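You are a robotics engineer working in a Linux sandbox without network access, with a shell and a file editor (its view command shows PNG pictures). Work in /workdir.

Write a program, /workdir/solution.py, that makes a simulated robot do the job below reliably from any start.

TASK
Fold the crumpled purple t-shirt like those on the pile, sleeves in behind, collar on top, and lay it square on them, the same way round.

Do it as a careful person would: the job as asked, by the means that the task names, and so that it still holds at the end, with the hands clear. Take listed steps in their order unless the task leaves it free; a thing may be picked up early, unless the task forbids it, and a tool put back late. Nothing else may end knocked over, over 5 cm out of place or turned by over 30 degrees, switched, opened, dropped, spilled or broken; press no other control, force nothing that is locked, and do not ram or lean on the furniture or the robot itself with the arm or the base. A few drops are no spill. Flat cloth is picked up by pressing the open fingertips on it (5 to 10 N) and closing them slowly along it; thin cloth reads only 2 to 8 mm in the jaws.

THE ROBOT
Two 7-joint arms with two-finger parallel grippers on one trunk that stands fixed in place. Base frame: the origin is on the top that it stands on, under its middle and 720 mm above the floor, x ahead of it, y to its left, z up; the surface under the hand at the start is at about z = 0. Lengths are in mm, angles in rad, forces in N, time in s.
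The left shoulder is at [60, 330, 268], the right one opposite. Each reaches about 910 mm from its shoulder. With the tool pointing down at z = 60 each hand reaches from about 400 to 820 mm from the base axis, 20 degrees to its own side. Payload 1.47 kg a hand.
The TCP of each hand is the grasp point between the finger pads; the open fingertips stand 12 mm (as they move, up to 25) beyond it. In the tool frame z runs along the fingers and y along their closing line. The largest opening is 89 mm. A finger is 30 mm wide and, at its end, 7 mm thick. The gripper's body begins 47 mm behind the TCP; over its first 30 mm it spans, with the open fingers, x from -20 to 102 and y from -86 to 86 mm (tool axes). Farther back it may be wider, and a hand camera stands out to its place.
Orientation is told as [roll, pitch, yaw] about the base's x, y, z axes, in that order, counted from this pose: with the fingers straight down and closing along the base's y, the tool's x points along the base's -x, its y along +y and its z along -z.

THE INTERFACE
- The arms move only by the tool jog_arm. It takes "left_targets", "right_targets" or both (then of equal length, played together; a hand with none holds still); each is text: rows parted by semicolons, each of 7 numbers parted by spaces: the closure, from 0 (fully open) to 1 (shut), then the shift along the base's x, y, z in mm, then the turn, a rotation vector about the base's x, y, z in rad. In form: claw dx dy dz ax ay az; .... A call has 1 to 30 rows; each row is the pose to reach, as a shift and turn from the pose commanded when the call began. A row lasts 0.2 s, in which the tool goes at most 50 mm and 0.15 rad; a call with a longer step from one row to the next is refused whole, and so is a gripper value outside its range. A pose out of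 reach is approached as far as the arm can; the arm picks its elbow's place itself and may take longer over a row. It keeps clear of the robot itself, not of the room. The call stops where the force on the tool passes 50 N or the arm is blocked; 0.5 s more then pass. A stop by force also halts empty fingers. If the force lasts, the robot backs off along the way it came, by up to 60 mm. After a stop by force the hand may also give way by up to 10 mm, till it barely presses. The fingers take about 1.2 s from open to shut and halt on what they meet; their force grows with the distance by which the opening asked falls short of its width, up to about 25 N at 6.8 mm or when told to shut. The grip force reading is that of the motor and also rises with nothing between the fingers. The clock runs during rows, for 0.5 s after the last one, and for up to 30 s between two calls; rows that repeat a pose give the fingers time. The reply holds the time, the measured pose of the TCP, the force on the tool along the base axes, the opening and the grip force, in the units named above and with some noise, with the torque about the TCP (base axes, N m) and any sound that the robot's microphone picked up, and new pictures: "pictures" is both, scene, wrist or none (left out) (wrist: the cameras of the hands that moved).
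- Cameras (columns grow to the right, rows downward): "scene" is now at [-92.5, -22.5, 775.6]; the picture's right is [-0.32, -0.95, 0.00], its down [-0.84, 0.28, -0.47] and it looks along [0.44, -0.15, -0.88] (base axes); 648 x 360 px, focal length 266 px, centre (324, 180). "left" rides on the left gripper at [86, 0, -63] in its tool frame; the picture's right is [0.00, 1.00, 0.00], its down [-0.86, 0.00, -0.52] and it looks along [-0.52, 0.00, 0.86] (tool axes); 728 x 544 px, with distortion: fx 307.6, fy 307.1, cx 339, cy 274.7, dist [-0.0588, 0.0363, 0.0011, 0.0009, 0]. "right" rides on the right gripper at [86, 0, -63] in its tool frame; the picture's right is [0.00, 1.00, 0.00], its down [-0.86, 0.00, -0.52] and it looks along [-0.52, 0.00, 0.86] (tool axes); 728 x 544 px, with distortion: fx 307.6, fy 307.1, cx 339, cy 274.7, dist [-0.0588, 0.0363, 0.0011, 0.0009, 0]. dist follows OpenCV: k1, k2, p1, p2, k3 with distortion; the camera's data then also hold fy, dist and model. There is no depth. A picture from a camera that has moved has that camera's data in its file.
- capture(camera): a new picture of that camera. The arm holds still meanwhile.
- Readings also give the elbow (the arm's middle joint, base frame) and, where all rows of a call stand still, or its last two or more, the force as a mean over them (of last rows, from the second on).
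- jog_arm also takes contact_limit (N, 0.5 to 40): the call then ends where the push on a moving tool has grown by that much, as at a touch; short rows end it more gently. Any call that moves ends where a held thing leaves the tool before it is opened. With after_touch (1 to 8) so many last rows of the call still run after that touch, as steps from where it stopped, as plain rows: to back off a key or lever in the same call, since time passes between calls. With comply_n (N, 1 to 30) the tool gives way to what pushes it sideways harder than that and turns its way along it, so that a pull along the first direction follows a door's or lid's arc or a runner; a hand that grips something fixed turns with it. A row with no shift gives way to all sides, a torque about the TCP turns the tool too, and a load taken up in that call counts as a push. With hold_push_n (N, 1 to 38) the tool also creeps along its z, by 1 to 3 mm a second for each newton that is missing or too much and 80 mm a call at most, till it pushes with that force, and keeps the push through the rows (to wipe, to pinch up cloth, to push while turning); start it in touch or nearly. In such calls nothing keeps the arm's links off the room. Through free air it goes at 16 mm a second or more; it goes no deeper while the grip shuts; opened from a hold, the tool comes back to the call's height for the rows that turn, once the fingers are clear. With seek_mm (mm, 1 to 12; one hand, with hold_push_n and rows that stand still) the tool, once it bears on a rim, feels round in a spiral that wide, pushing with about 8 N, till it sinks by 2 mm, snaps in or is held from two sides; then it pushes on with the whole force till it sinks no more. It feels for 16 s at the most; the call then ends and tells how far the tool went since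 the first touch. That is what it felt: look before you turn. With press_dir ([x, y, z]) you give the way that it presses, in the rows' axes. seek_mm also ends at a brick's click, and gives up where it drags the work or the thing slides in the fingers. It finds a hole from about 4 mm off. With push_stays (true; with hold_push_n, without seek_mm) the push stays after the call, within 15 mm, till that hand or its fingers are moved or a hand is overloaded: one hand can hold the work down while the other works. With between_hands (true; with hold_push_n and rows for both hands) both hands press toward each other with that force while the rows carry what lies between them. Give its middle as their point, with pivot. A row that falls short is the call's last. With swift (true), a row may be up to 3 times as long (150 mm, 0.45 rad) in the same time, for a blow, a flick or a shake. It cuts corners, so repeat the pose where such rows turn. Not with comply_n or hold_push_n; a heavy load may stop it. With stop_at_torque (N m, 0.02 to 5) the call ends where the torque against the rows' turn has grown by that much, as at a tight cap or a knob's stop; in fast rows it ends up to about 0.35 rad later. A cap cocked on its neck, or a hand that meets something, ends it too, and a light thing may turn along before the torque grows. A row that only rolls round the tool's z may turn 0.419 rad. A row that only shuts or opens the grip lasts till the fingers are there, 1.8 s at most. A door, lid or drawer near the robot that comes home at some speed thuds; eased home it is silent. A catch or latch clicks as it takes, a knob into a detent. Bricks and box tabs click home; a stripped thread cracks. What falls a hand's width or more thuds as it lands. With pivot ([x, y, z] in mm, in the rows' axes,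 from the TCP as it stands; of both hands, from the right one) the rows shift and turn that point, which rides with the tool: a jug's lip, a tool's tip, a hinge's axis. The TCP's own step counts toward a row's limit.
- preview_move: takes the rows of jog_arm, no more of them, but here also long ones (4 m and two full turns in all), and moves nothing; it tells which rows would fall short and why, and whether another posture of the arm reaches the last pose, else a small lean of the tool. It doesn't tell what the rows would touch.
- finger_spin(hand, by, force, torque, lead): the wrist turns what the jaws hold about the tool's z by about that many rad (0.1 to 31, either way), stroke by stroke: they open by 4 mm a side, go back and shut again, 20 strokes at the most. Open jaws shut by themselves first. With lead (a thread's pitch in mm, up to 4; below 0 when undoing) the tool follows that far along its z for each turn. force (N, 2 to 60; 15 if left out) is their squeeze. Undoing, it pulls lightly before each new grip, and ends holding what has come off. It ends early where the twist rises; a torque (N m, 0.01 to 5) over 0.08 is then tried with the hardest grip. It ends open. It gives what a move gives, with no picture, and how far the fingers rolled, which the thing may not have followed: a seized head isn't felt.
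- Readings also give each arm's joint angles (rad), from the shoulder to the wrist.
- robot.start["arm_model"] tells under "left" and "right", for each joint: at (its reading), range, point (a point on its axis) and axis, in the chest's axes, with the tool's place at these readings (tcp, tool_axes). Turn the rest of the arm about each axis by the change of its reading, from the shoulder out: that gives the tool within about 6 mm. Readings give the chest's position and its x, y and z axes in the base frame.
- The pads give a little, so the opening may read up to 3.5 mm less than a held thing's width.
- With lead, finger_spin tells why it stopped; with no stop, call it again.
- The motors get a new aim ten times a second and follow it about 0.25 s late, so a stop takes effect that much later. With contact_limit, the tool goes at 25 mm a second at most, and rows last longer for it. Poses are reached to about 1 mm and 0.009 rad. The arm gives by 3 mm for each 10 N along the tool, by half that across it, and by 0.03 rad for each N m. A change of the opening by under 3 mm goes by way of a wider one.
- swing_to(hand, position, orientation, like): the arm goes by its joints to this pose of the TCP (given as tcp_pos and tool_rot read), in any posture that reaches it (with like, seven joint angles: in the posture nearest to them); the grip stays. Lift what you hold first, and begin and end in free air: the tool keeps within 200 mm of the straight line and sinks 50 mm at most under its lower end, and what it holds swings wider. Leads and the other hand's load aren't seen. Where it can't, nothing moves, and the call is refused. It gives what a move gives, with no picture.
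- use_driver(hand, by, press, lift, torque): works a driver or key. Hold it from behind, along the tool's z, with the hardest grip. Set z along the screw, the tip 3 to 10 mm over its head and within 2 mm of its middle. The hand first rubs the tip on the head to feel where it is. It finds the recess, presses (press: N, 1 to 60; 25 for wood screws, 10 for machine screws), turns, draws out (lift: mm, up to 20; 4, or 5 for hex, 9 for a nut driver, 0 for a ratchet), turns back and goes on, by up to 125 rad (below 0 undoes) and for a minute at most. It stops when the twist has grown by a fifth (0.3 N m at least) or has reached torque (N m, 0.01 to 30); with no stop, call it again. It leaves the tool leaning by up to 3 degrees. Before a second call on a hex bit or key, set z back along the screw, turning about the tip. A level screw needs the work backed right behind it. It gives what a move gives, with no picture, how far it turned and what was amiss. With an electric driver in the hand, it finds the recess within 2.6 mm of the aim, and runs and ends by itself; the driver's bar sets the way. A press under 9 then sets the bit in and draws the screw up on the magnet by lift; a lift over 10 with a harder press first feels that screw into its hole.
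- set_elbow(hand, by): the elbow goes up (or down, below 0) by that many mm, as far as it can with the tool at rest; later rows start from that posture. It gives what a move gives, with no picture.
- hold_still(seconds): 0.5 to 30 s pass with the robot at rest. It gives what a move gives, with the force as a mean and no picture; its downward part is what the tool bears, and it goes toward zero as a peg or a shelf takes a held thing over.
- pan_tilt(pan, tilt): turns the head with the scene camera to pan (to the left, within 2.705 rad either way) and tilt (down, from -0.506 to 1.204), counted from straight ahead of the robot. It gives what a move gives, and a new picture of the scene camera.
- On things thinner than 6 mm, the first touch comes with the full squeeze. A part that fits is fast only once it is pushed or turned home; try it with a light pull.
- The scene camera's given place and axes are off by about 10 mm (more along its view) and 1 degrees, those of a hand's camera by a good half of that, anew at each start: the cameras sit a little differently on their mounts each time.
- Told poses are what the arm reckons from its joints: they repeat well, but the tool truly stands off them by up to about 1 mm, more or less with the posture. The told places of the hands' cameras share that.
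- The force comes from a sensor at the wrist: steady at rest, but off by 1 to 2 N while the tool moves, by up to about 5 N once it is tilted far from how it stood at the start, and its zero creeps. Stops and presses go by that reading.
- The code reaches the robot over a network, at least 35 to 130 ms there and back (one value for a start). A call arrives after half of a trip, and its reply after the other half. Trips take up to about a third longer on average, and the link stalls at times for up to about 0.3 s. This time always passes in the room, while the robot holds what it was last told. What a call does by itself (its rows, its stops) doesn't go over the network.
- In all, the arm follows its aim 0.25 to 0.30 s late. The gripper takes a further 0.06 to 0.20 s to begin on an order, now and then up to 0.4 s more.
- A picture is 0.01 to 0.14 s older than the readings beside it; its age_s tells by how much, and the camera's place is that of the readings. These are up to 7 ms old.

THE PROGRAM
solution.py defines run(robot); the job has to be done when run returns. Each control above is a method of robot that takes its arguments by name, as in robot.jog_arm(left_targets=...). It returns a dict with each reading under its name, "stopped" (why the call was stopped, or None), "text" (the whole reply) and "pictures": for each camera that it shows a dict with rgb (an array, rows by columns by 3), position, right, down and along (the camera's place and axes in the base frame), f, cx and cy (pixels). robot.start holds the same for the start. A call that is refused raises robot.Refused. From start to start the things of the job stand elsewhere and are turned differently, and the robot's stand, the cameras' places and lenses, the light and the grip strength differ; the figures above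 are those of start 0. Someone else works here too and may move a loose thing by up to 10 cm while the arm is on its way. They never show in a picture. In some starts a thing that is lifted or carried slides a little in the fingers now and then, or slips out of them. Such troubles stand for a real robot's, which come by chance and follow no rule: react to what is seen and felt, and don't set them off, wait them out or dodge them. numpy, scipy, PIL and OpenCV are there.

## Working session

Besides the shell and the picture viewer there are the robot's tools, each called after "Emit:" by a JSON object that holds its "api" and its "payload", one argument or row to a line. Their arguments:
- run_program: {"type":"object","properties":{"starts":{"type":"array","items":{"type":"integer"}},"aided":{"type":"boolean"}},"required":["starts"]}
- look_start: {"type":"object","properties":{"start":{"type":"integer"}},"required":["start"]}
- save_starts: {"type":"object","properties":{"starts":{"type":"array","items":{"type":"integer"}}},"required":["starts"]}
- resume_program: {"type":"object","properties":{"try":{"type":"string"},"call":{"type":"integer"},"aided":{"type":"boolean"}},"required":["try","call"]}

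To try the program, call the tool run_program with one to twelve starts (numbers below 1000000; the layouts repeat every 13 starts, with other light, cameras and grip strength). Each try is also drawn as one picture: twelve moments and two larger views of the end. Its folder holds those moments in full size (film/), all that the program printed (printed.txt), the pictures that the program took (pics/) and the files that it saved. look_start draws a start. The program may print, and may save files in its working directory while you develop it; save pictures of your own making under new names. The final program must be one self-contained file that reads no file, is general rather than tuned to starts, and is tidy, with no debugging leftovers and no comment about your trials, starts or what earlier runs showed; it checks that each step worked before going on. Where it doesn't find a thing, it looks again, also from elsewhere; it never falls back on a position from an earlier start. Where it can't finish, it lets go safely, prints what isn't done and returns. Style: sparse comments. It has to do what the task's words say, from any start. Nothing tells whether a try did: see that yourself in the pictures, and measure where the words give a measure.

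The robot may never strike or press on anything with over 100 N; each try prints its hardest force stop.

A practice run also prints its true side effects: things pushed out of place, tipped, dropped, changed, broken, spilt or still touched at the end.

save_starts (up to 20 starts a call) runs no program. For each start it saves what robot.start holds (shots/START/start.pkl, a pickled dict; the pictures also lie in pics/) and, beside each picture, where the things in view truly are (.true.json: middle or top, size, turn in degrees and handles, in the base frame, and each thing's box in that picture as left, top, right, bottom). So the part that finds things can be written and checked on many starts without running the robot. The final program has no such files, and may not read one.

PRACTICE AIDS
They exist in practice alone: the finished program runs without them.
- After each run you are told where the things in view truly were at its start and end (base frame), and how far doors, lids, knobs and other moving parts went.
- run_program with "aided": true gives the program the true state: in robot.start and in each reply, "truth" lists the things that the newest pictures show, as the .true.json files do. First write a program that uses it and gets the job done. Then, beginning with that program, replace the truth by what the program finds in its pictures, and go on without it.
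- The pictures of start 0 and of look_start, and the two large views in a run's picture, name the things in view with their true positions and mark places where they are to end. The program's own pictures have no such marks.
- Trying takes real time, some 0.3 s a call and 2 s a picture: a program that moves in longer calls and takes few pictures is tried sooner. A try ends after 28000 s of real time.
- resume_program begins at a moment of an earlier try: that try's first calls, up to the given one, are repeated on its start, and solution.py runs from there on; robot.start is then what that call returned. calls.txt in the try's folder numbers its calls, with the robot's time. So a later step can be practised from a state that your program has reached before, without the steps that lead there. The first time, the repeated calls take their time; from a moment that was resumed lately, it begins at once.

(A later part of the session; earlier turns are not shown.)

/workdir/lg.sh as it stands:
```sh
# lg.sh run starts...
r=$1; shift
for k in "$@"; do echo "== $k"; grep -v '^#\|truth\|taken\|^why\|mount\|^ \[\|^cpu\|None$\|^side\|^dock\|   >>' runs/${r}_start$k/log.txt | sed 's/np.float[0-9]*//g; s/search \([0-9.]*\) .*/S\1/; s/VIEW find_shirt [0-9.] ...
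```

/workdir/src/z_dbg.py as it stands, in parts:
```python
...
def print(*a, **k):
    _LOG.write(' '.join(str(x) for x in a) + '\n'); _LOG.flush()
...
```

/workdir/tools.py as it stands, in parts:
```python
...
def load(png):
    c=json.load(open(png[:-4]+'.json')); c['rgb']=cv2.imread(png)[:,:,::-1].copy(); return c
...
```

View /workdir/v/a.png

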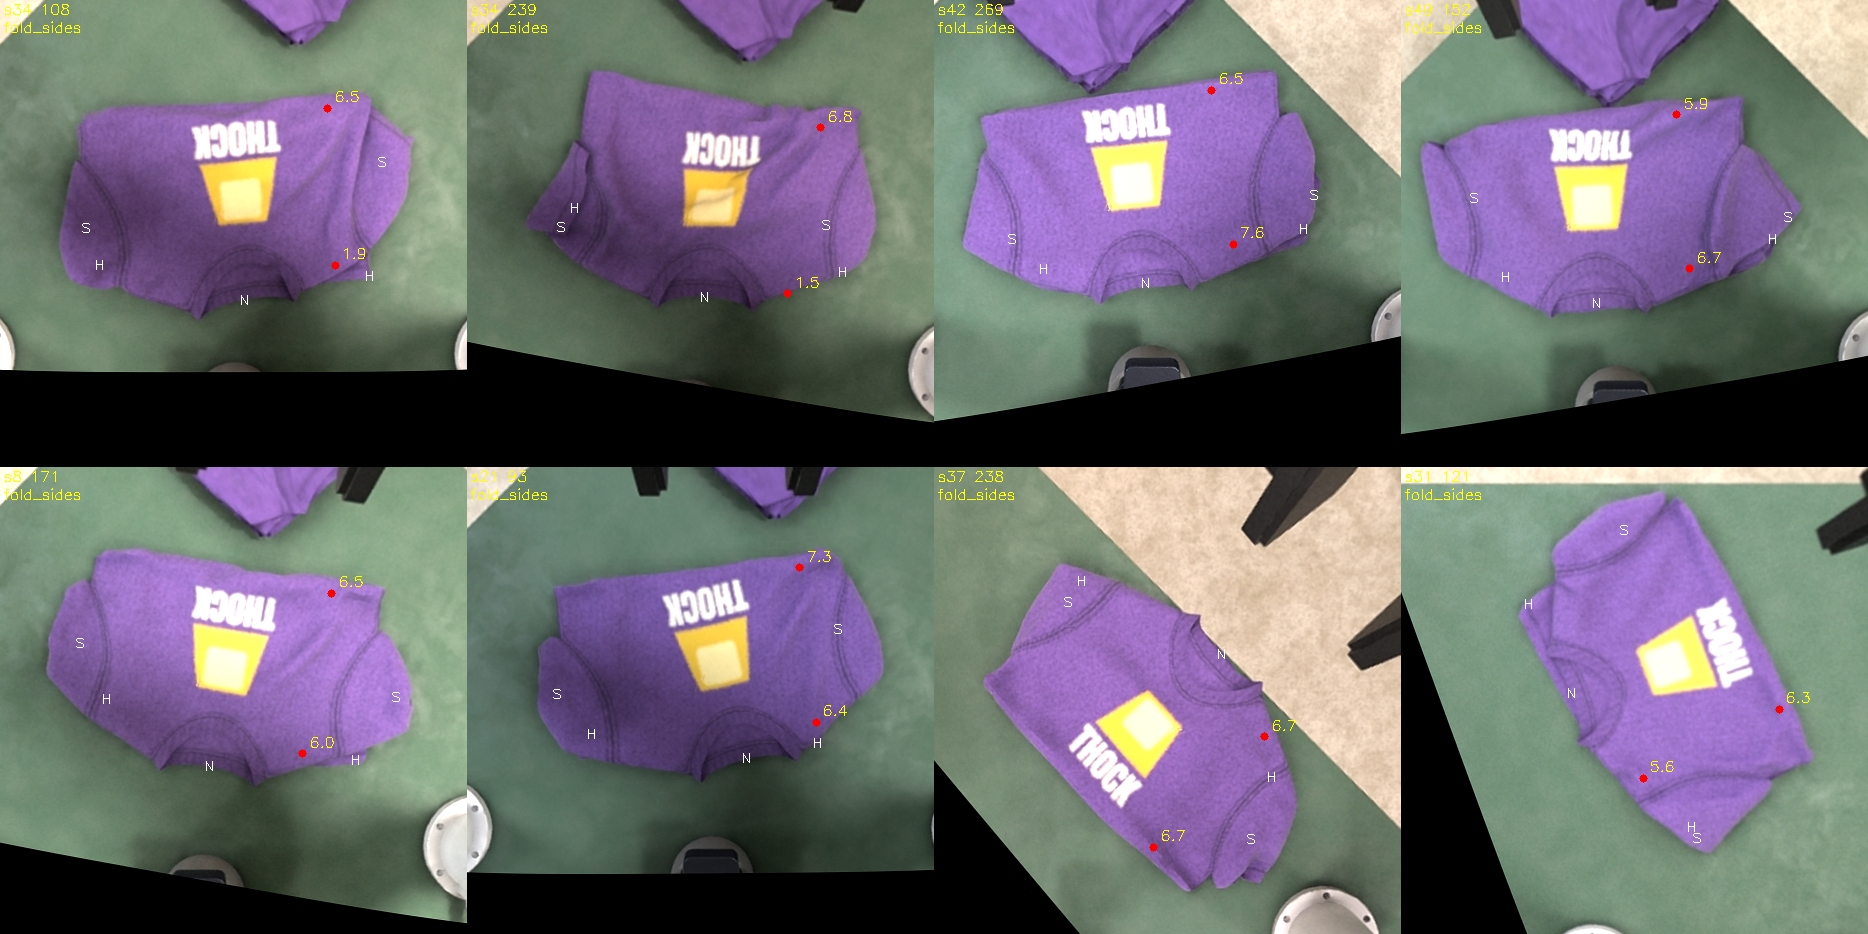

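```bash
cd /workdir && python pinches.py v/a.png 020 37,155,42,29 flatten 340 1.45; sh lg.sh 020 37 155 42 26 49
```

```text
18
== 37
|V 43.7 1|S0.10|TRAIL
V 79.6 1|S0.55|SPREAD
V 119.5 1|shoulders [551. 265.] 105|S0.17|FLATTEN
V 171.8 2|half -216.92 53.90 1.98 -188.04 243.81 -194.78 276.28|face 0.06 [  0.   230.66] [0.55]|S0.28|SPREAD
V 210.7 1|half -213.18 57.94 4.76 -177.72 358.13 -178.10 358.51|face 0.13 [0. 0.] [0.06]|face -5.19e-07 [  0.   230.89] [0.45]|shoulders [547. 359.] 15|S0.49|FLATTEN
V 250.7 1|half -424.22 24.02 179.51 -27.06 226.70 -198.94 296.30|face 0.45 [-91.92 181.02] [0.1]|S0.16|S0.28|TRAIL
V 288.4 1|S0.58|SPREAD
V 331.4 1|half -232.52 71.15 7.50 -205.72 362.08 -207.41 362.08|face 0.44 [-37.12 182.86] [0.33]|shoulders [588. 341.] 11|S0.64|FLATTEN
V 367.2 1|half -448.44 -1.95 5.59 -111.93 229.80 -208.28 229.80|face 0.45 [-140.67  164.96] [0.]|hem [622. -22.] -56|S0.38|FLATTEN
V 412.8 2|half -477.43 2.15 2.24 -156.26 189.87 -198.36 244.82|face 0.78 [-162.15  178.49] [0.]|S2.09|FOLD_HALF
V 453.0 1|half -247.73 1.08 4.10 -177.16 181.95 -210.71 229.23|FOLD_SIDES|inspect [-109.89 -130.29] [111.94 123.21] [[0.09, 0.14, 0.33], [0.08, 0.01, 0.05], [0.39, 0.22, 0.18], [0.16, 0.01, 0.08]] [(0.39)]|inspect [-113.41 -122.89] [113.97 125.55] [[0.19, 0.34, 0.33], [0.23, 0.19, 0.07], [0.08, 0.07, 0.24], [0.25, 0.26, 0.06]] [(0.58)]|

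== 155
|V 39.1 1|S0.48|S0.59|TRAIL
V 86.9 1|S1.07|SPREAD
V 129.3 1|shoulders [388. -21.] -88|S0.47|FLATTEN
V 171.0 1|half -412.35 36.92 56.00 0.0 210.95 -175.75 309.55|face 0.05 [0. 0.] [0.04]|face 0.44 [-135.73  182.11] [0.06]|S0.95|SPREAD
V 214.2 1|half -250.22 65.36 17.25 -166.34 355.42 -166.34 356.96|face 0.44 [-57.97 178.29] [0.31]|S0.30|S0.25|TRAIL
V 253.1 1|S1.04|SPREAD
V 298.3 1|S0.35|SPREAD
V 340.3 1|half -279.98 44.04 2.84e-14 -224.21 297.78 -224.21 299.78|face 0.00 [  0.   239.48] [0.]|face 0.45 [-107.45  165.5 ] [0.08]|S0.18|TRAIL
V 376.3 1|half -286.81 -84.30 6.16 -217.53 287.26 -218.81 300.10|face 0.17 [-119.85  126.1 ] [0.33]|S0.18|SPREAD
V 425.1 2|half -250.83 47.35 2.73 -224.16 314.74 -224.16 314.74|face 0.45 [-54.4  174.15] [0.31]|S0.55|SPREAD
V 470.9 1|half -467.35 -73.63 1.98 -138.45 195.89 -263.60 263.83|face 0.75 [-171.74  170.73] [0.]|S0.65|FOLD_HALF
V 512.2 1|half -247.82 6.44 0.89 -179.75 173.25 -235.35 215.05|FOLD_SIDES|inspect [-112.3  -128.66] [114.67 129.98] [[0.37, 0.2, 0.34], [0.18, 0.28, 0.07], [0.32, 0.46, 0.46], [0.28, 0.19, 0.14]] [(0.40)]|inspect [-112.04 -128.56] [110.84 128.92] [[0.33, 0.18, 0.46], [0.17, 0.04, 0.11], [0.32, 0.62, 0.64], [0.12, 0.11, 0.13]] [(0.49)]|

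== 42
|V 52.6 1|MAKE_ROOM
V 91.0 1|S1.20|S0.88|TRAIL
V 138.3 1|face 0.00 [0. 0.] [0.]|S3.20|SPREAD
V 175.0 1|S3.07|SPREAD
V 208.3 1|face 0.0 [0. 0.] [0.04]|shoulders [250. -88.] -150|S3.55|FLATTEN
V 245.5 1|half -374.62 56.37 32.03 0.0 41.08 -303.67 137.85|face 0.04 [0. 0.] [0.]|S0.28|S0.69|TRAIL
V 284.3 1|S2.87|SPREAD
V 321.9 2|face 0.00 [0. 0.] [0.]|hem [601.  -5.] -15|S10.00|S3.95|SPREAD
V 359.3 1|shoulders [275. -92.] -152|S0.40|S0.51|TRAIL
V 392.9 1|half -283.35 -51.62 14.36 -259.23 230.47 -296.90 230.47|face 0.33 [-180.23  108.67] [0.14]|S3.06|SPREAD
V 430.1 1|face 0.00 [0. 0.] [0.]|face 0.44 [-178.82    0.  ] [0.]|shoulders [319. 224.] 122|S2.31|FLATTEN
V 471.2 1|half -255.92 -6.26 67.00 -175.39 161.91 -207.88 211.80|face 0.69 [-175.06  163.76] [0.]|S3.51|FOLD_HALF
V 511.6 1|half -241.55 4.48 3.98 -188.94 166.56 -222.25 212.31|FOLD_SIDES|inspect [-118.92 -125.08] [111.33 121.95] [[0.04, 0.03, 0.33], [0.46, 0.19, 0.07], [0.17, 0.28, 0.07], [0.14, 0.37, 0.16]] [(0.23)]|inspect [-113.14 -120.21] [114.55 124.45] [[0.14, 0.1, 0.37], [0.21, 0.21, 0.12], [0.03, 0.05, 0.15], [0.27, 0.31, 0.14]] [(0.23)]|

== 26
|V 50.9 1|S0.67|S0.20|TRAIL
V 82.2 1|S1.63|SPREAD
V 122.5 1|face 3.22e-07 [0. 0.] [0.08]|hem [   7. -169.] -165|S1.36|FLATTEN
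V 162.3 1|half -461.81 -76.22 0.69 -167.89 178.53 -204.37 194.58|face 0.81 [-172.55  168.59] [0.]|S0.87|FOLD_HALF
V 199.9 1|half -232.40 20.44 1.42 -182.67 221.23 -216.85 254.11|face 0.07 [0. 0.] [0.45]|S1.91|SPREAD
V 247.7 3|face 0.87 [-170.62  180.28] [0.]|S0.74|FOLD_HALF
V 286.4 1|half -244.12 12.23 1.60 -176.69 183.97 -225.11 224.09|   !! refused swing_to it found no way there; nothing moved {'position': [211.51, -250.9, 194.31], 'orientation': [-0.0, 0.24, 3.08], 'like': [1.39, 0.42, 0.0, 1.61, -0.26, 1.07, 1.45]}|FOLD_SIDES|inspect [-112.36 -128.62] [110.48 126.86] [[0.24, 0.07, 0.4], [0.18, 0.01, 0.18], [0.32, 0.29, 0.17], [0.1, 0.15, 0.13]] [(0.32)]|inspect [

== 49
|V 54.7 1|MAKE_ROOM
V 98.6 1|S2.38|S0.91|TRAIL
V 135.1 1|S3.89|SPREAD
V 181.7 2|half -189.57 2.22 71.39 -180.01 263.46 -216.42 264.23|face 0.33 [  0.   159.83] [0.]|shoulders [211. -92.] -161|S3.05|FLATTEN
V 226.1 2|half -244.03 -1.61 46.62 -172.48 182.18 -250.28 189.91|face 0.41 [-188.88  153.6 ] [0.]|S3.72|FOLD_HALF
V 259.7 1|half -244.10 0.78 7.74 -190.22 197.12 -245.90 199.04|FOLD_SIDES|inspect [-115.95 -125.95] [113.12 124.86] [[0.16, 0.2, 0.25], [0.33, 0.15, 0.1], [0.21, 0.42, 0.03], [0.21, 0.16, 0.28]] [(0.25)]|inspect [-117.91 -124.43] [111.94 124.43] [[0.14, 0.06, 0.19], [0.41, 0.08, 0.22], [0.14, 0.13, 0.31], [0.16, 0.24, 0.11]] [(0.37)]|
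```

View /workdir/v/a.png

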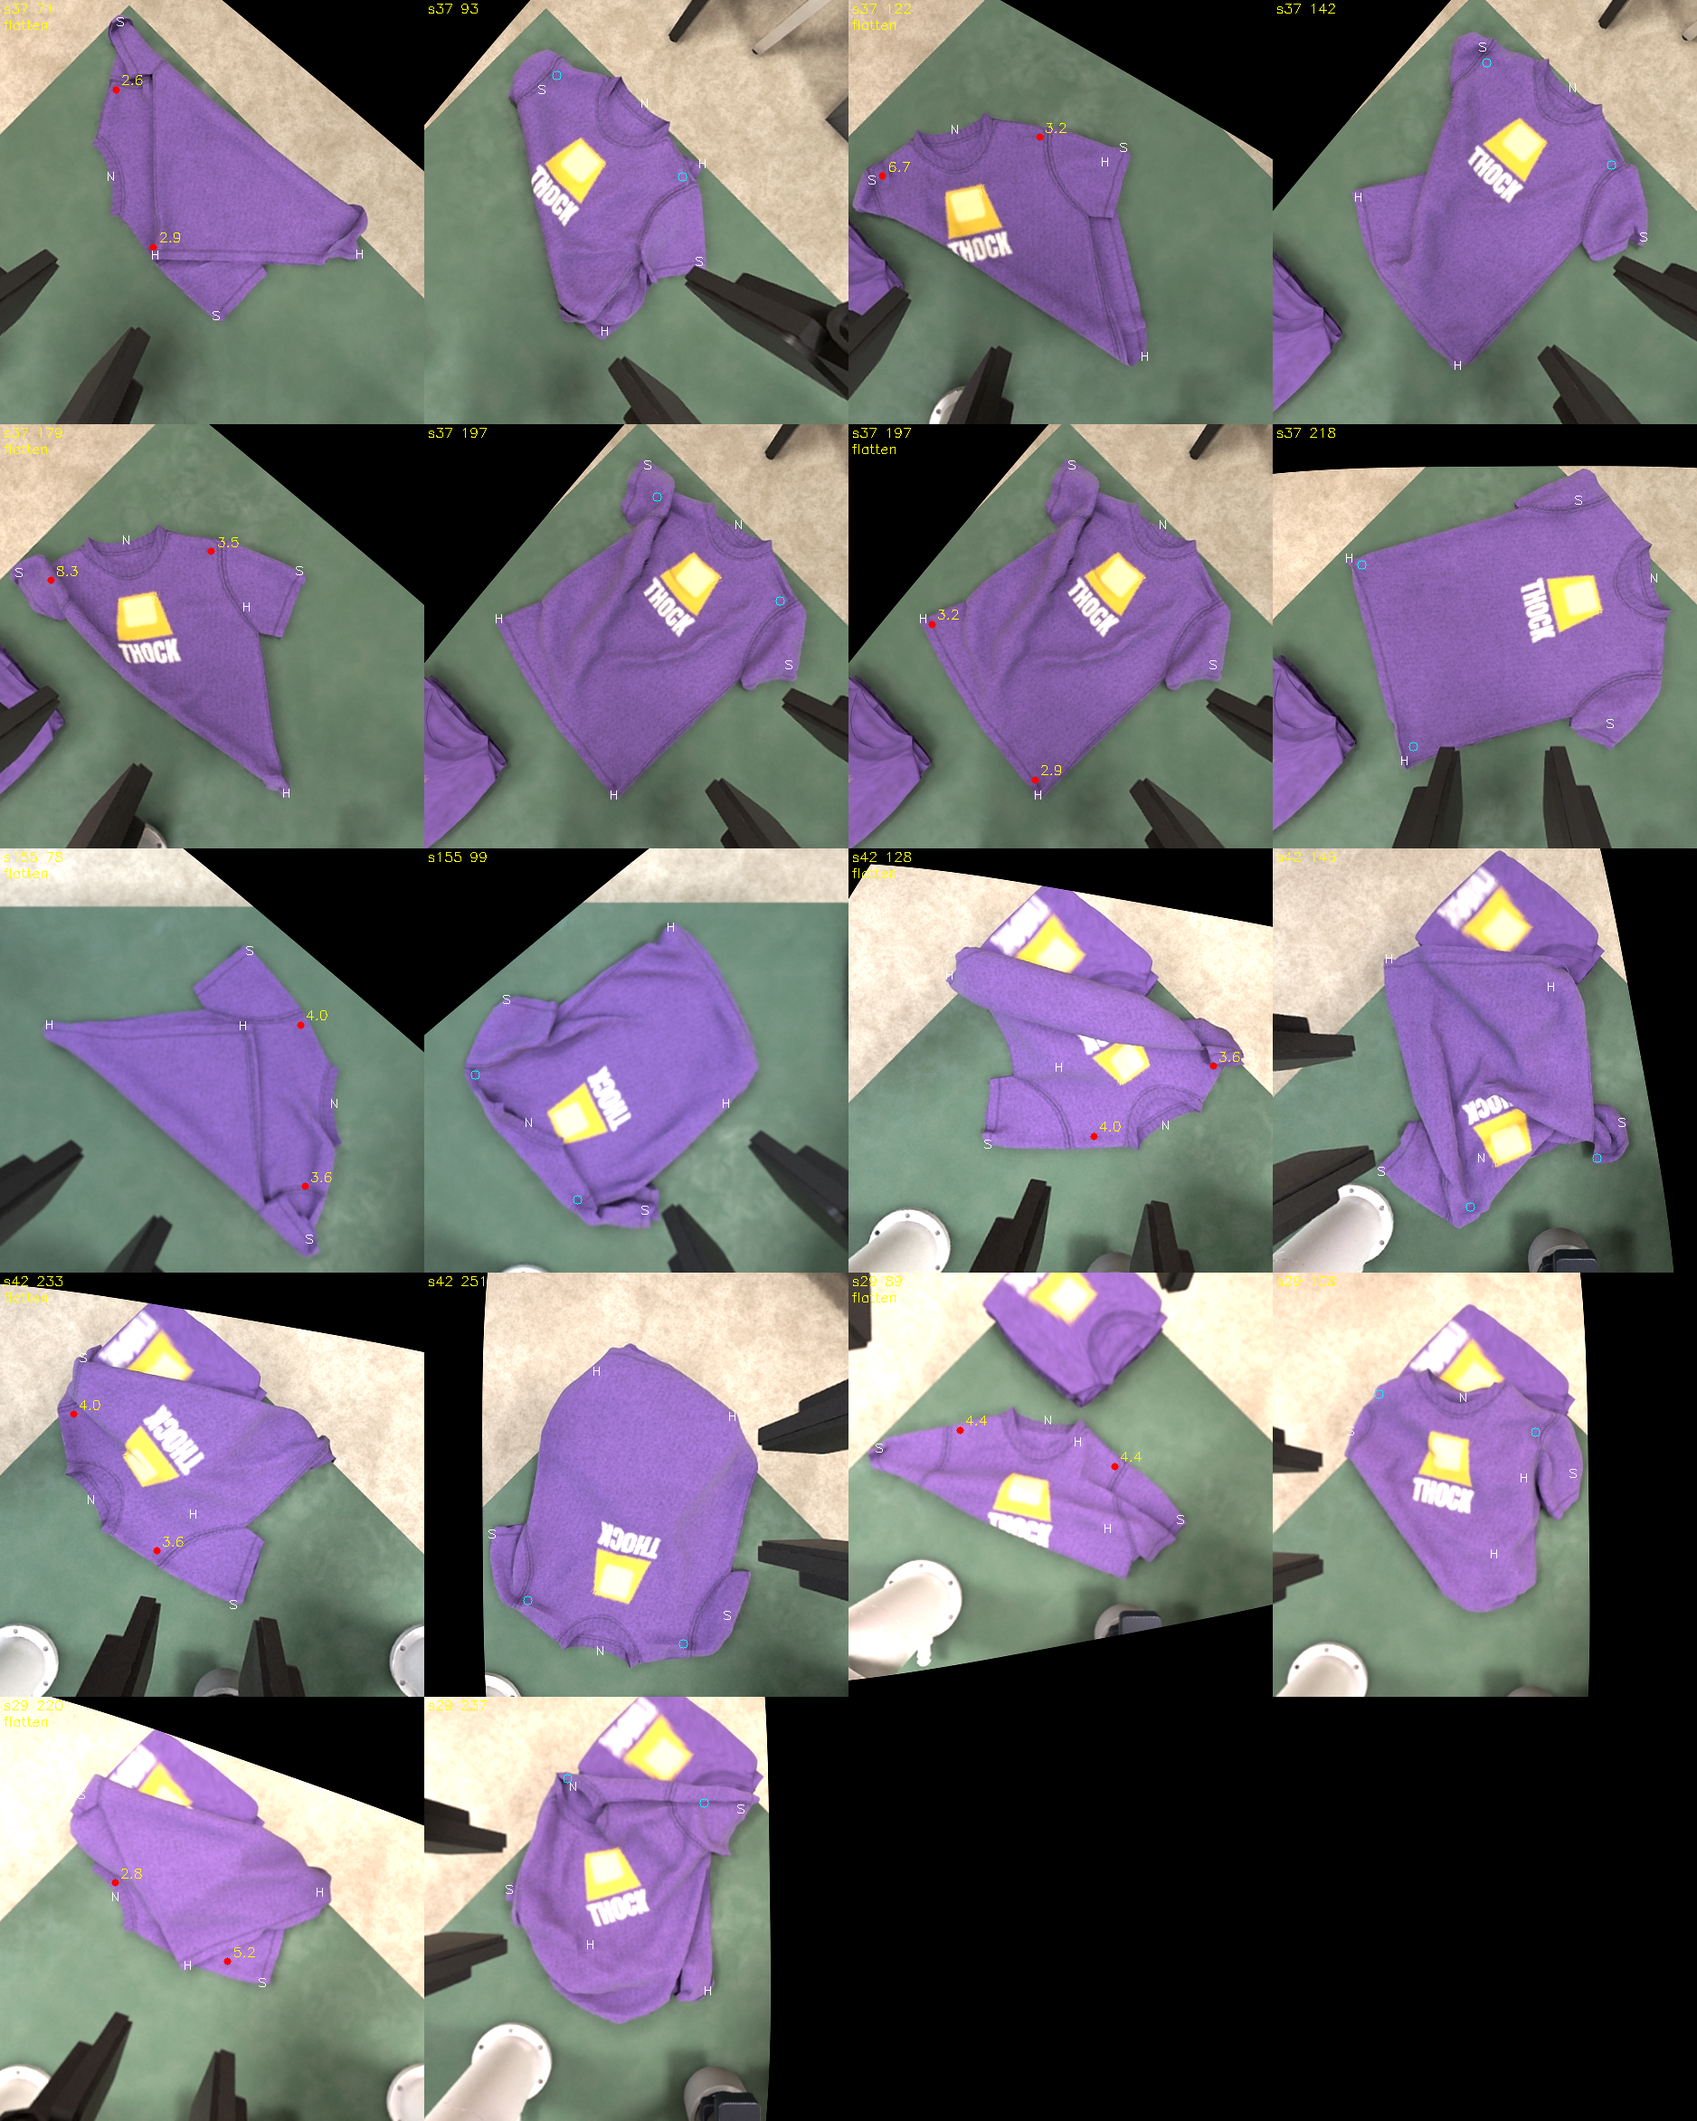

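```bash
cd /workdir && python pinches.py v/a.png 020 29,36,26,34,49 fold_half 330 1.45
```

```text
16
```

View /workdir/v/a.png

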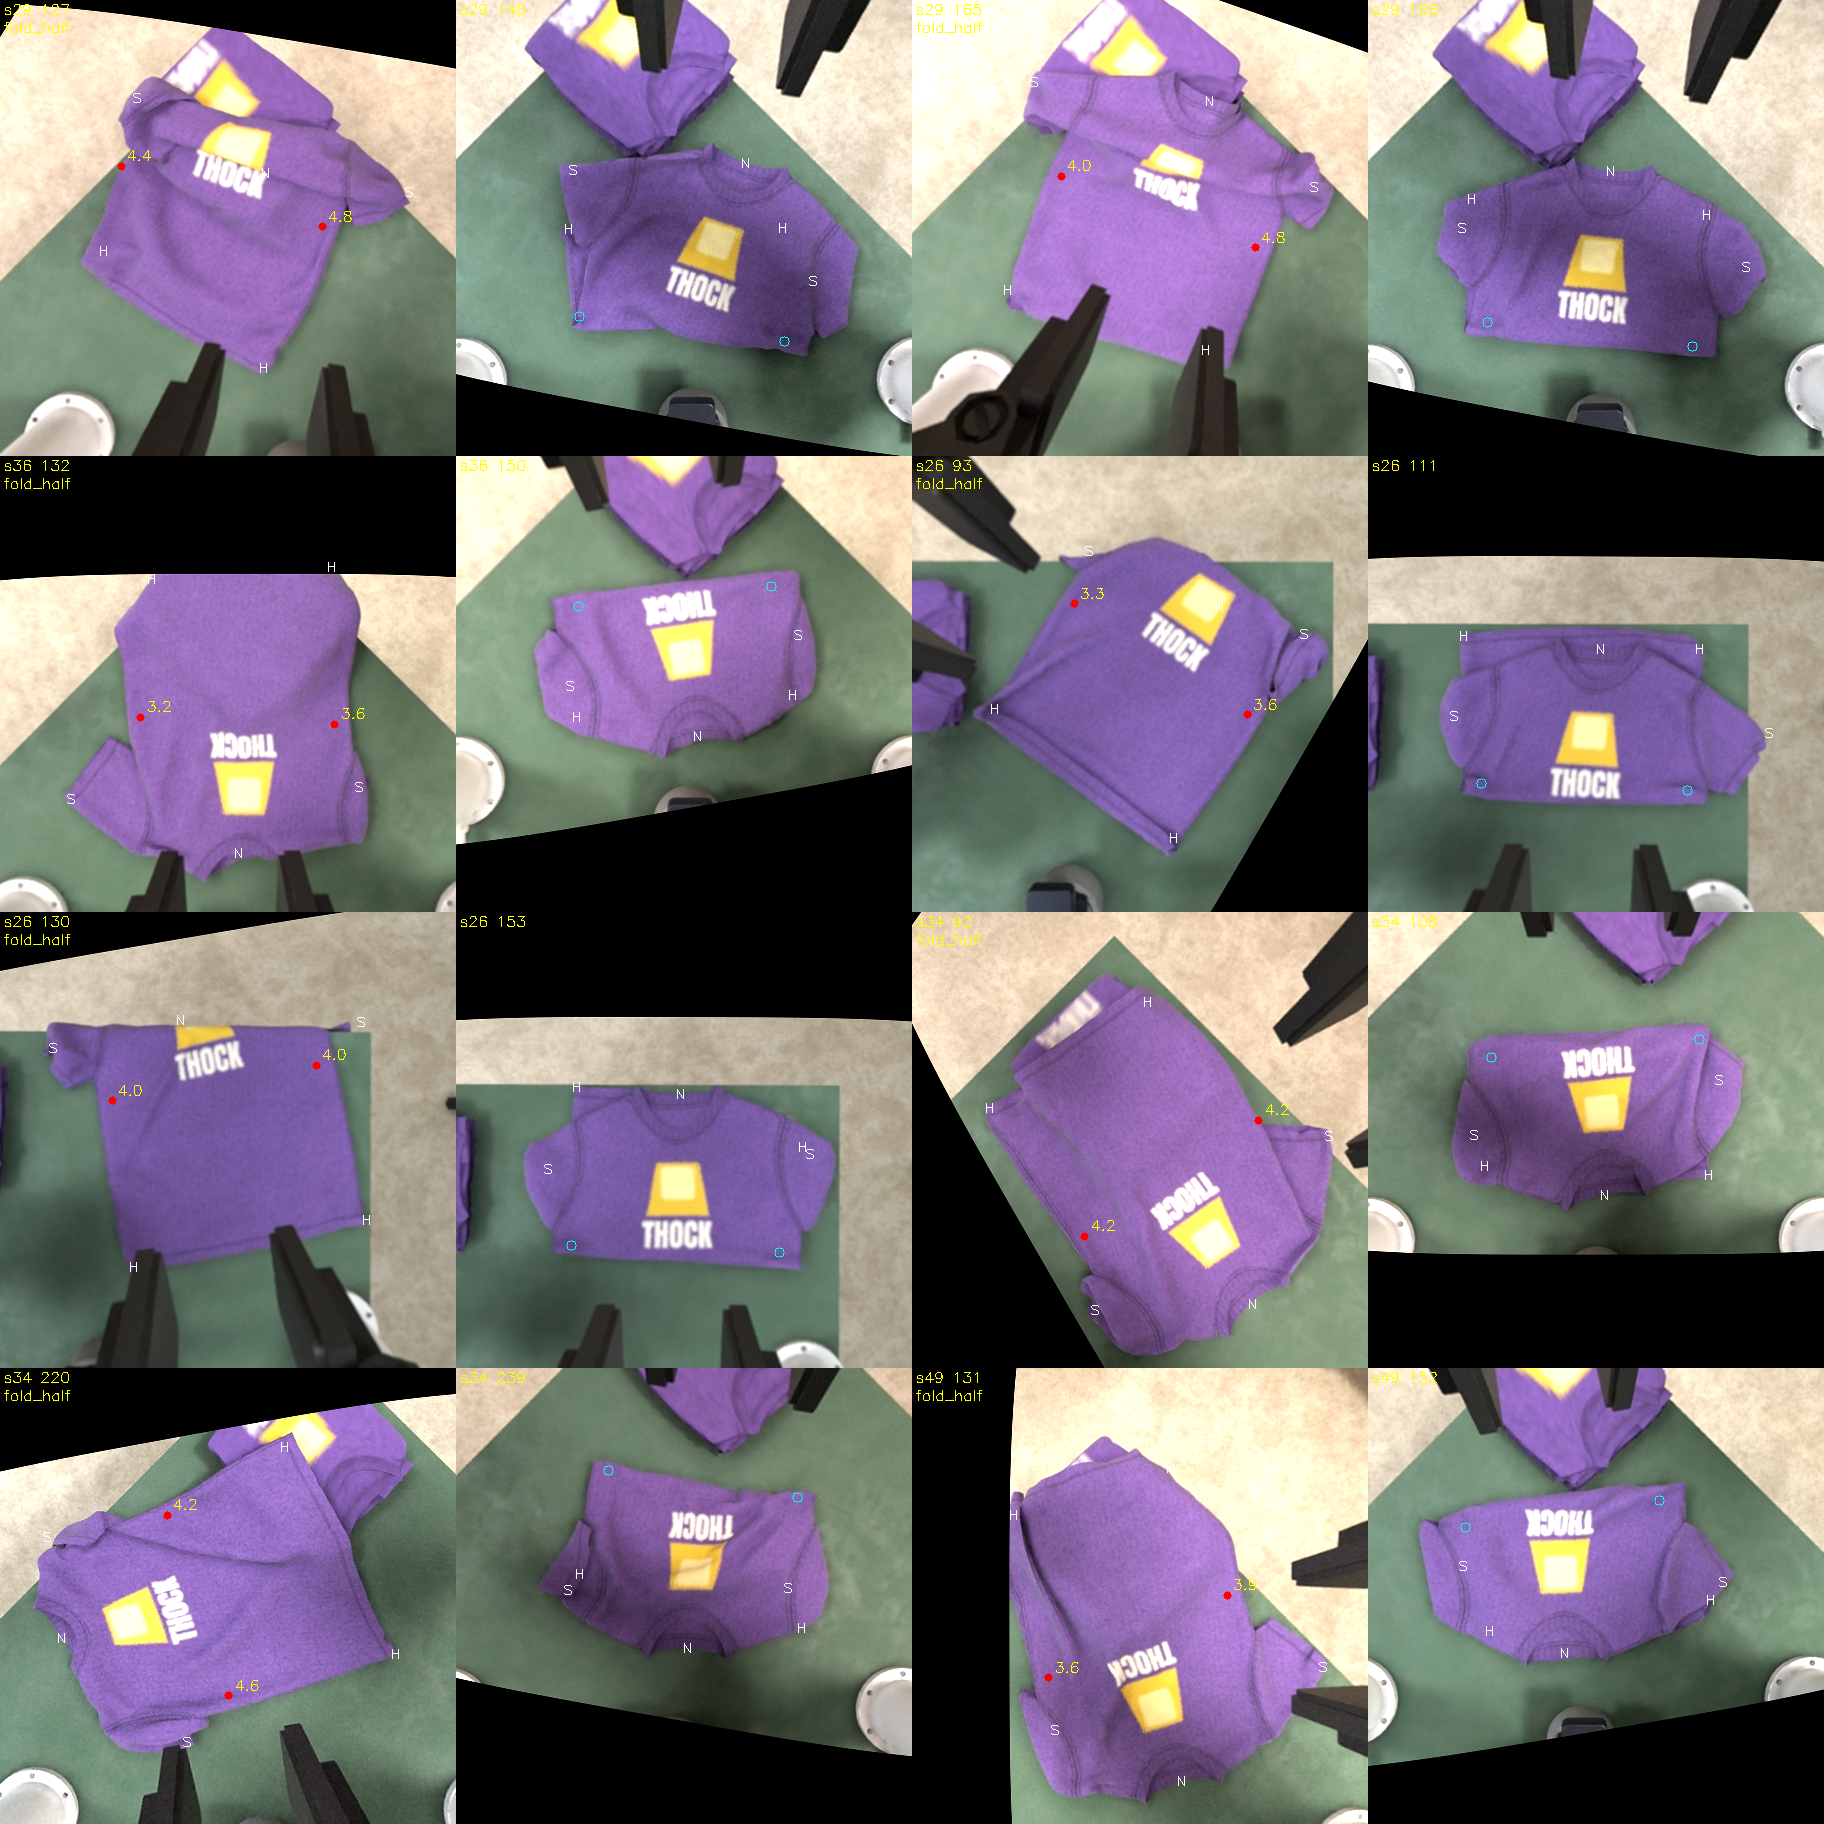

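```bash
cd /workdir && cat trec.py | head -30; cat mkset.py; cat rec3.py | head -20; tail -12 runs/020_start22/log.txt | cut -c1-600; cat runs/020_start22/printed.txt | tail -5
```

```text
import sys,pickle
from tools import *
exec(''.join(open(f'src/{n}.py').read() for n in ('a_arm','b_see')))
_p=print
def print(*a): pass
things=np.any([norm(GRID - at) < r for at, r in zip((*SHOULDERS[:, :2], 0), (76, 76, 64))], 0)
def make(e):
    pics=[remounted(load(f),e['err'][int('right' in f)]) for f in e['files']]; k=e['k']%13
    pile=Pose(e['pile'][:2],np.radians(e['pile'][2]+90)); table=hull_mask(np.load(f'v/table{0 if k==6 else k}.npy'))
    return View(pics,6).single_out(pile,table&~things),pics,pile,table
def draw(e,v,pics,marks,text,R=340,res=2.15):
    c=GRID[v.cloth]; c=(c.min(0)+c.max(0))/2
    ims=[top(p,c[0]-R,c[0]+R,c[1]-R,c[1]+R,res,6)[:,:,::-1].copy() for p in pics]; im=ims[0]
    for j in ims[1:]: im=np.where(im.max(2,keepdims=True)<45,j,im)
    xs=np.arange(c[0]+R,c[0]-R,-res); ys=np.arange(c[1]+R,c[1]-R,-res); G=np.dstack(np.meshgrid(xs,ys,indexing='ij'))
    im=np.clip(im*1.25,0,255).astype(np.uint8); im[sample(v.blind,G)]//=2; im[np.abs(sample(v.depth,G)-1)<1.5]=(255,255,255)
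    px=lambda p:(int((c[1]+R-p[1])/res),int((c[0]+R-p[0])/res))
    for P,col in marks:
        for p in P.reshape(-1,2): cv2.circle(im,px(p),2,col,-1)
    for p,t in zip([*e['truth']['own_corners'],e['truth']['neck']],'HHSSN'): cv2.putText(im,t,np.add(px(p),(-4,4)),0,0.4,(0,255,255),1)
    for i,t in enumerate([e['name']]+text): cv2.putText(im,t,(3,14+14*i),0,0.45,(0,255,255),1)
    return im
if __name__=='__main__':
    S=pickle.load(open('set.pkl','rb')); ims=[]
    for e in S:
        if not eval(sys.argv[2]): continue
        v,pics,pile,table=make(e)
        a=match_anywhere(v, outline((SHOULDER, 2), (SLEEVE[:2], 1), (SLEEVE[1:], 0.5)))
        sh,sl=(a(*outline((line, 1))[:, :2].T) for line in (SHOULDER, SLEEVE))
        shape=outline(([(HALF_WIDTH, 200), (HALF_WIDTH, 0), (0, 0)], 1)); b=match_anywhere(v,shape); hp=b(*shape[:,:2].T)
import sys,re,glob,zlib
from tools import *
exec(''.join(open(f'src/{n}.py').read() for n in ('a_arm','b_see')))
out=[]
for run in sys.argv[2:]:
  for d in sorted(glob.glob(f'runs/{run}_start*')):
    k=int(d.split('start')[1]); T=open(d+'/log.txt').read(); m=re.search(r'mount_errors \[\[(.*?)\]\n \[(.*?)\]\]',T)
    err=np.array([[float(x) for x in g.split()] for g in m.groups()])/[57,57,57,1,1,1]
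    pics=sorted(glob.glob(d+'/pics/*.png')); nums=[int(p.split('/')[-1][:3]) for p in pics if 'scene' not in p]; caps=[x for x in nums if nums.count(x)==1]
    table=hull_mask(np.load(f'v/table{0 if k%13==6 else k%13}.npy')); things=np.any([norm(GRID - at) < r for at, r in zip((*SHOULDERS[:, :2], 0), (64, 64, 52))], 0)
    got=[]; did=''
    for l in T.split('\n'):
        if '>> taken' in l: n=caps.pop(0); got.append([p for p in pics if int(p.split('/')[-1][:3])==n][-1])
        m=re.match(r'   truth pile (\[.*\]) (.*)',l)
        if m and eval(m.group(1))[2]>20: pile=(*eval(m.group(1))[:2],float(m.group(2)))
        if l.startswith('   truth {'): t=eval(l[9:])
        if l.startswith('DID'): did=l.split()[1]
        if l.startswith('VIEW'):
            w=l.split(); fs=got[-(int(w[4]) if len(w)>4 else 1):]
            out.append(dict(name=f'{run[1:]}s{k} {n}',files=fs,err=err,pile=pile,k=k,truth=t,after=did)); did=''
pickle.dump(out,open(sys.argv[1],'wb')); print(len(out))
import sys,pickle,zlib,time,builtins
from trec import *
P=builtins.print
S={e['name']:e for e in pickle.load(open('set.pkl','rb'))}
PRE={**pickle.load(open('pre0.pkl','rb')),**pickle.load(open('pre1.pkl','rb'))}
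def getv(n):
    v=View.__new__(View); v.__dict__.update(pickle.loads(zlib.decompress(PRE[n]))); v.depth=depth_in(v.cloth); v.z=6; return v
def show(n,marks,txt,res=3.0):
    e=S[n]; pics=[remounted(load(f),e['err'][int('right' in f)]) for f in e['files']]
    return draw(e,getv(n),pics,marks,txt,R=320,res=res)
#137 jog_arm real 4 t=293.9 L [354.0, 614.4, 96.9] g27.3 F[-0.3, 0.2, 0.0] q3=-0.06 q7=-0.77 R [340.0, -429.6, 474.6] g30.8 F[1.0, 0.0, -0.2] q3=-0.01 q7=-0.34 
#138 jog_arm real 19 t=296.1 L [354.2, 614.5, 80.3] g27.3 F[-0.4, 0.2, 0.4] q3=-0.06 q7=-0.78 R [340.0, -429.6, 474.6] g30.8 F[0.8, -0.1, 0.1] q3=-0.01 q7=-0.34 
#139 jog_arm real 13 t=297.6 L [353.9, 613.9, 215.4] g27.3 F[-0.3, 0.2, -0.5] q3=-0.07 q7=-0.76 R [340.1, -429.6, 474.6] g30.8 F[1.1, 0.0, 0.0] q3=-0.01 q7=-0.34 
#140 swing_to real 3 t=299.9 L [311.9, 445.5, 338.0] g27.3 F[-0.1, 0.2, 0.1] q3=-0.01 q7=0.58 R [340.0, -429.6, 474.6] g30.8 F[0.8, -0.1, 0.2] q3=-0.01 q7=-0.34 
#141 swing_to real 2 t=301.2 L [312.2, 445.7, 337.9] g27.3 F[-0.2, 0.1, 0.1] q3=-0.01 q7=0.58 R [340.0, -429.6, 354.6] g30.8 F[0.9, -0.1, 0.5] q3=-0.02 q7=-0.33 
   >> taken
   truth {'own_corners': [[469.0, 449.0, 43.0], [413.0, 424.0, 43.0], [363.0, 490.0, 42.0], [342.0, 459.0, 59.0]], 'neck': [435.0, 408.0, 45.0], 'lies_open': 0.29, 'top_z': 76.0, 'corners': [[355.0, 349.0, 55.0], [505.0, 488.0, 43.0], [351.0, 649.0, 48.0], [210.0, 527.0, 61.0]]}
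   truth pile [349.0, 492.0, 31.0] -136.0
   truth pile [350.0, 486.0, 10.0] -137.0
inspect [-108.07 -121.9 ] [107.63 124.28] [[0.14, 0.01, 0.28], [0.0, 0.05, 0.07], [0.04, 0.02, 0.25], [0.02, 0.05, 0.13]] [np.float64(0.2394616840623768)]
#143 swing_to real 2 t=303.3 L [339.5, 430.1, 354.8] g27.3 F[-0.5, -0.1, -0.7] q3=-0.01 q7=-0.34 R [340.1, -429.6, 354.8] g30.8 F[0.6, 0.2, 0.2] q3=-0.02 q7=-0.33 
cpu 12.962102816
```

```bash
cd /workdir && cat mkset2.py pre.py; python - <<'E'
import pickle
S=pickle.load(open('set.pkl','rb')); print(len(S), sorted({e['name'][:2] for e in S}))
E
ls -la pre0.pkl set.pkl
```

```text
import sys,re,glob
from tools import *
out=pickle.load(open('set.pkl','rb')); out=[e for e in out if e['name'][:2] in('16','19')]
for run in ('013','014','015'):
  for d in sorted(glob.glob(f'runs/{run}_start*')):
    k=int(d.split('start')[1]); T=open(d+'/log.txt').read(); m=re.search(r'mount_errors \[\[(.*?)\]\n \[(.*?)\]\]',T)
    err=np.array([[float(x) for x in g.split()] for g in m.groups()])/[57,57,57,1,1,1] if m else np.zeros((2,6))
    pics=sorted(glob.glob(d+'/pics/*.png')); nums=[int(p.split('/')[-1][:3]) for p in pics if 'scene' not in p]; caps=[x for x in nums if nums.count(x)==1]
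    L=T.split('\n'); last=None; pile=None; f=None; cnt=0
    if sum('>> taken' in l for l in L)!=len(caps): print(d,'mismatch',sum('>> taken' in l for l in L),len(caps)); continue
    for l in L:
        if '>> taken' in l: n=caps.pop(0); f=[p for p in pics if int(p.split('/')[-1][:3])==n][-1]
        elif l.startswith('#'): f=None
        m=re.match(r'   truth pile (\[.*\]) (.*)',l)
        if m and eval(m.group(1))[2]>20: pile=(*eval(m.group(1))[:2],float(m.group(2)))
        if l.startswith('   truth {') and f and pile:
            t=eval(l[9:]); P=np.array(t['own_corners']+[t['neck']]); c=json.load(open(f[:-4]+'.json'))
            uv=project(c,P)
            if last is not None and np.abs(P-last).max()<15: continue
            if c['position'][2]<300 or not((uv>10)&(uv<[718,430])).all() or P[:,2].min()>30: continue
            last=P; cnt+=1
            if cnt>1: out.append(dict(name=f'{run[1:]}s{k} {n}',files=[f],err=err,pile=pile,k=k,truth=t,after='?'))
pickle.dump(out,open('set.pkl','wb')); print(len(out))
import sys,pickle,zlib
from trec import *
S=pickle.load(open('set.pkl','rb')); out={}
for e in S[int(sys.argv[1])::2]:
    v,pics,pile,table=make(e)
    if not v.cloth.any(): continue
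    out[e['name']]=zlib.compress(pickle.dumps(dict(cloth=v.cloth,blind=v.blind,kind=v.kind,yellow=v.yellow,white=v.white)),1)
pickle.dump(out,open(f'pre{sys.argv[1]}.pkl','wb'))
323 ['15', '16', '19']
-rw-r--r-- 1 agent agent 5139242 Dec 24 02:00 pre0.pkl
-rw-r--r-- 1 agent agent  150091 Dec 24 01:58 set.pkl
```

```bash
cd /workdir && cp -r src src_020 && python mkset.py set.pkl 016 019 020 && sed -i "s/in('16','19')/in('16','19','20')/" mkset2.py && python mkset2.py | tail -1 && time (python pre.py 0 & python pre.py 1; wait)
```

```text
281
433
real	0m46.631s
user	1m0.044s
sys	0m4.238s
```

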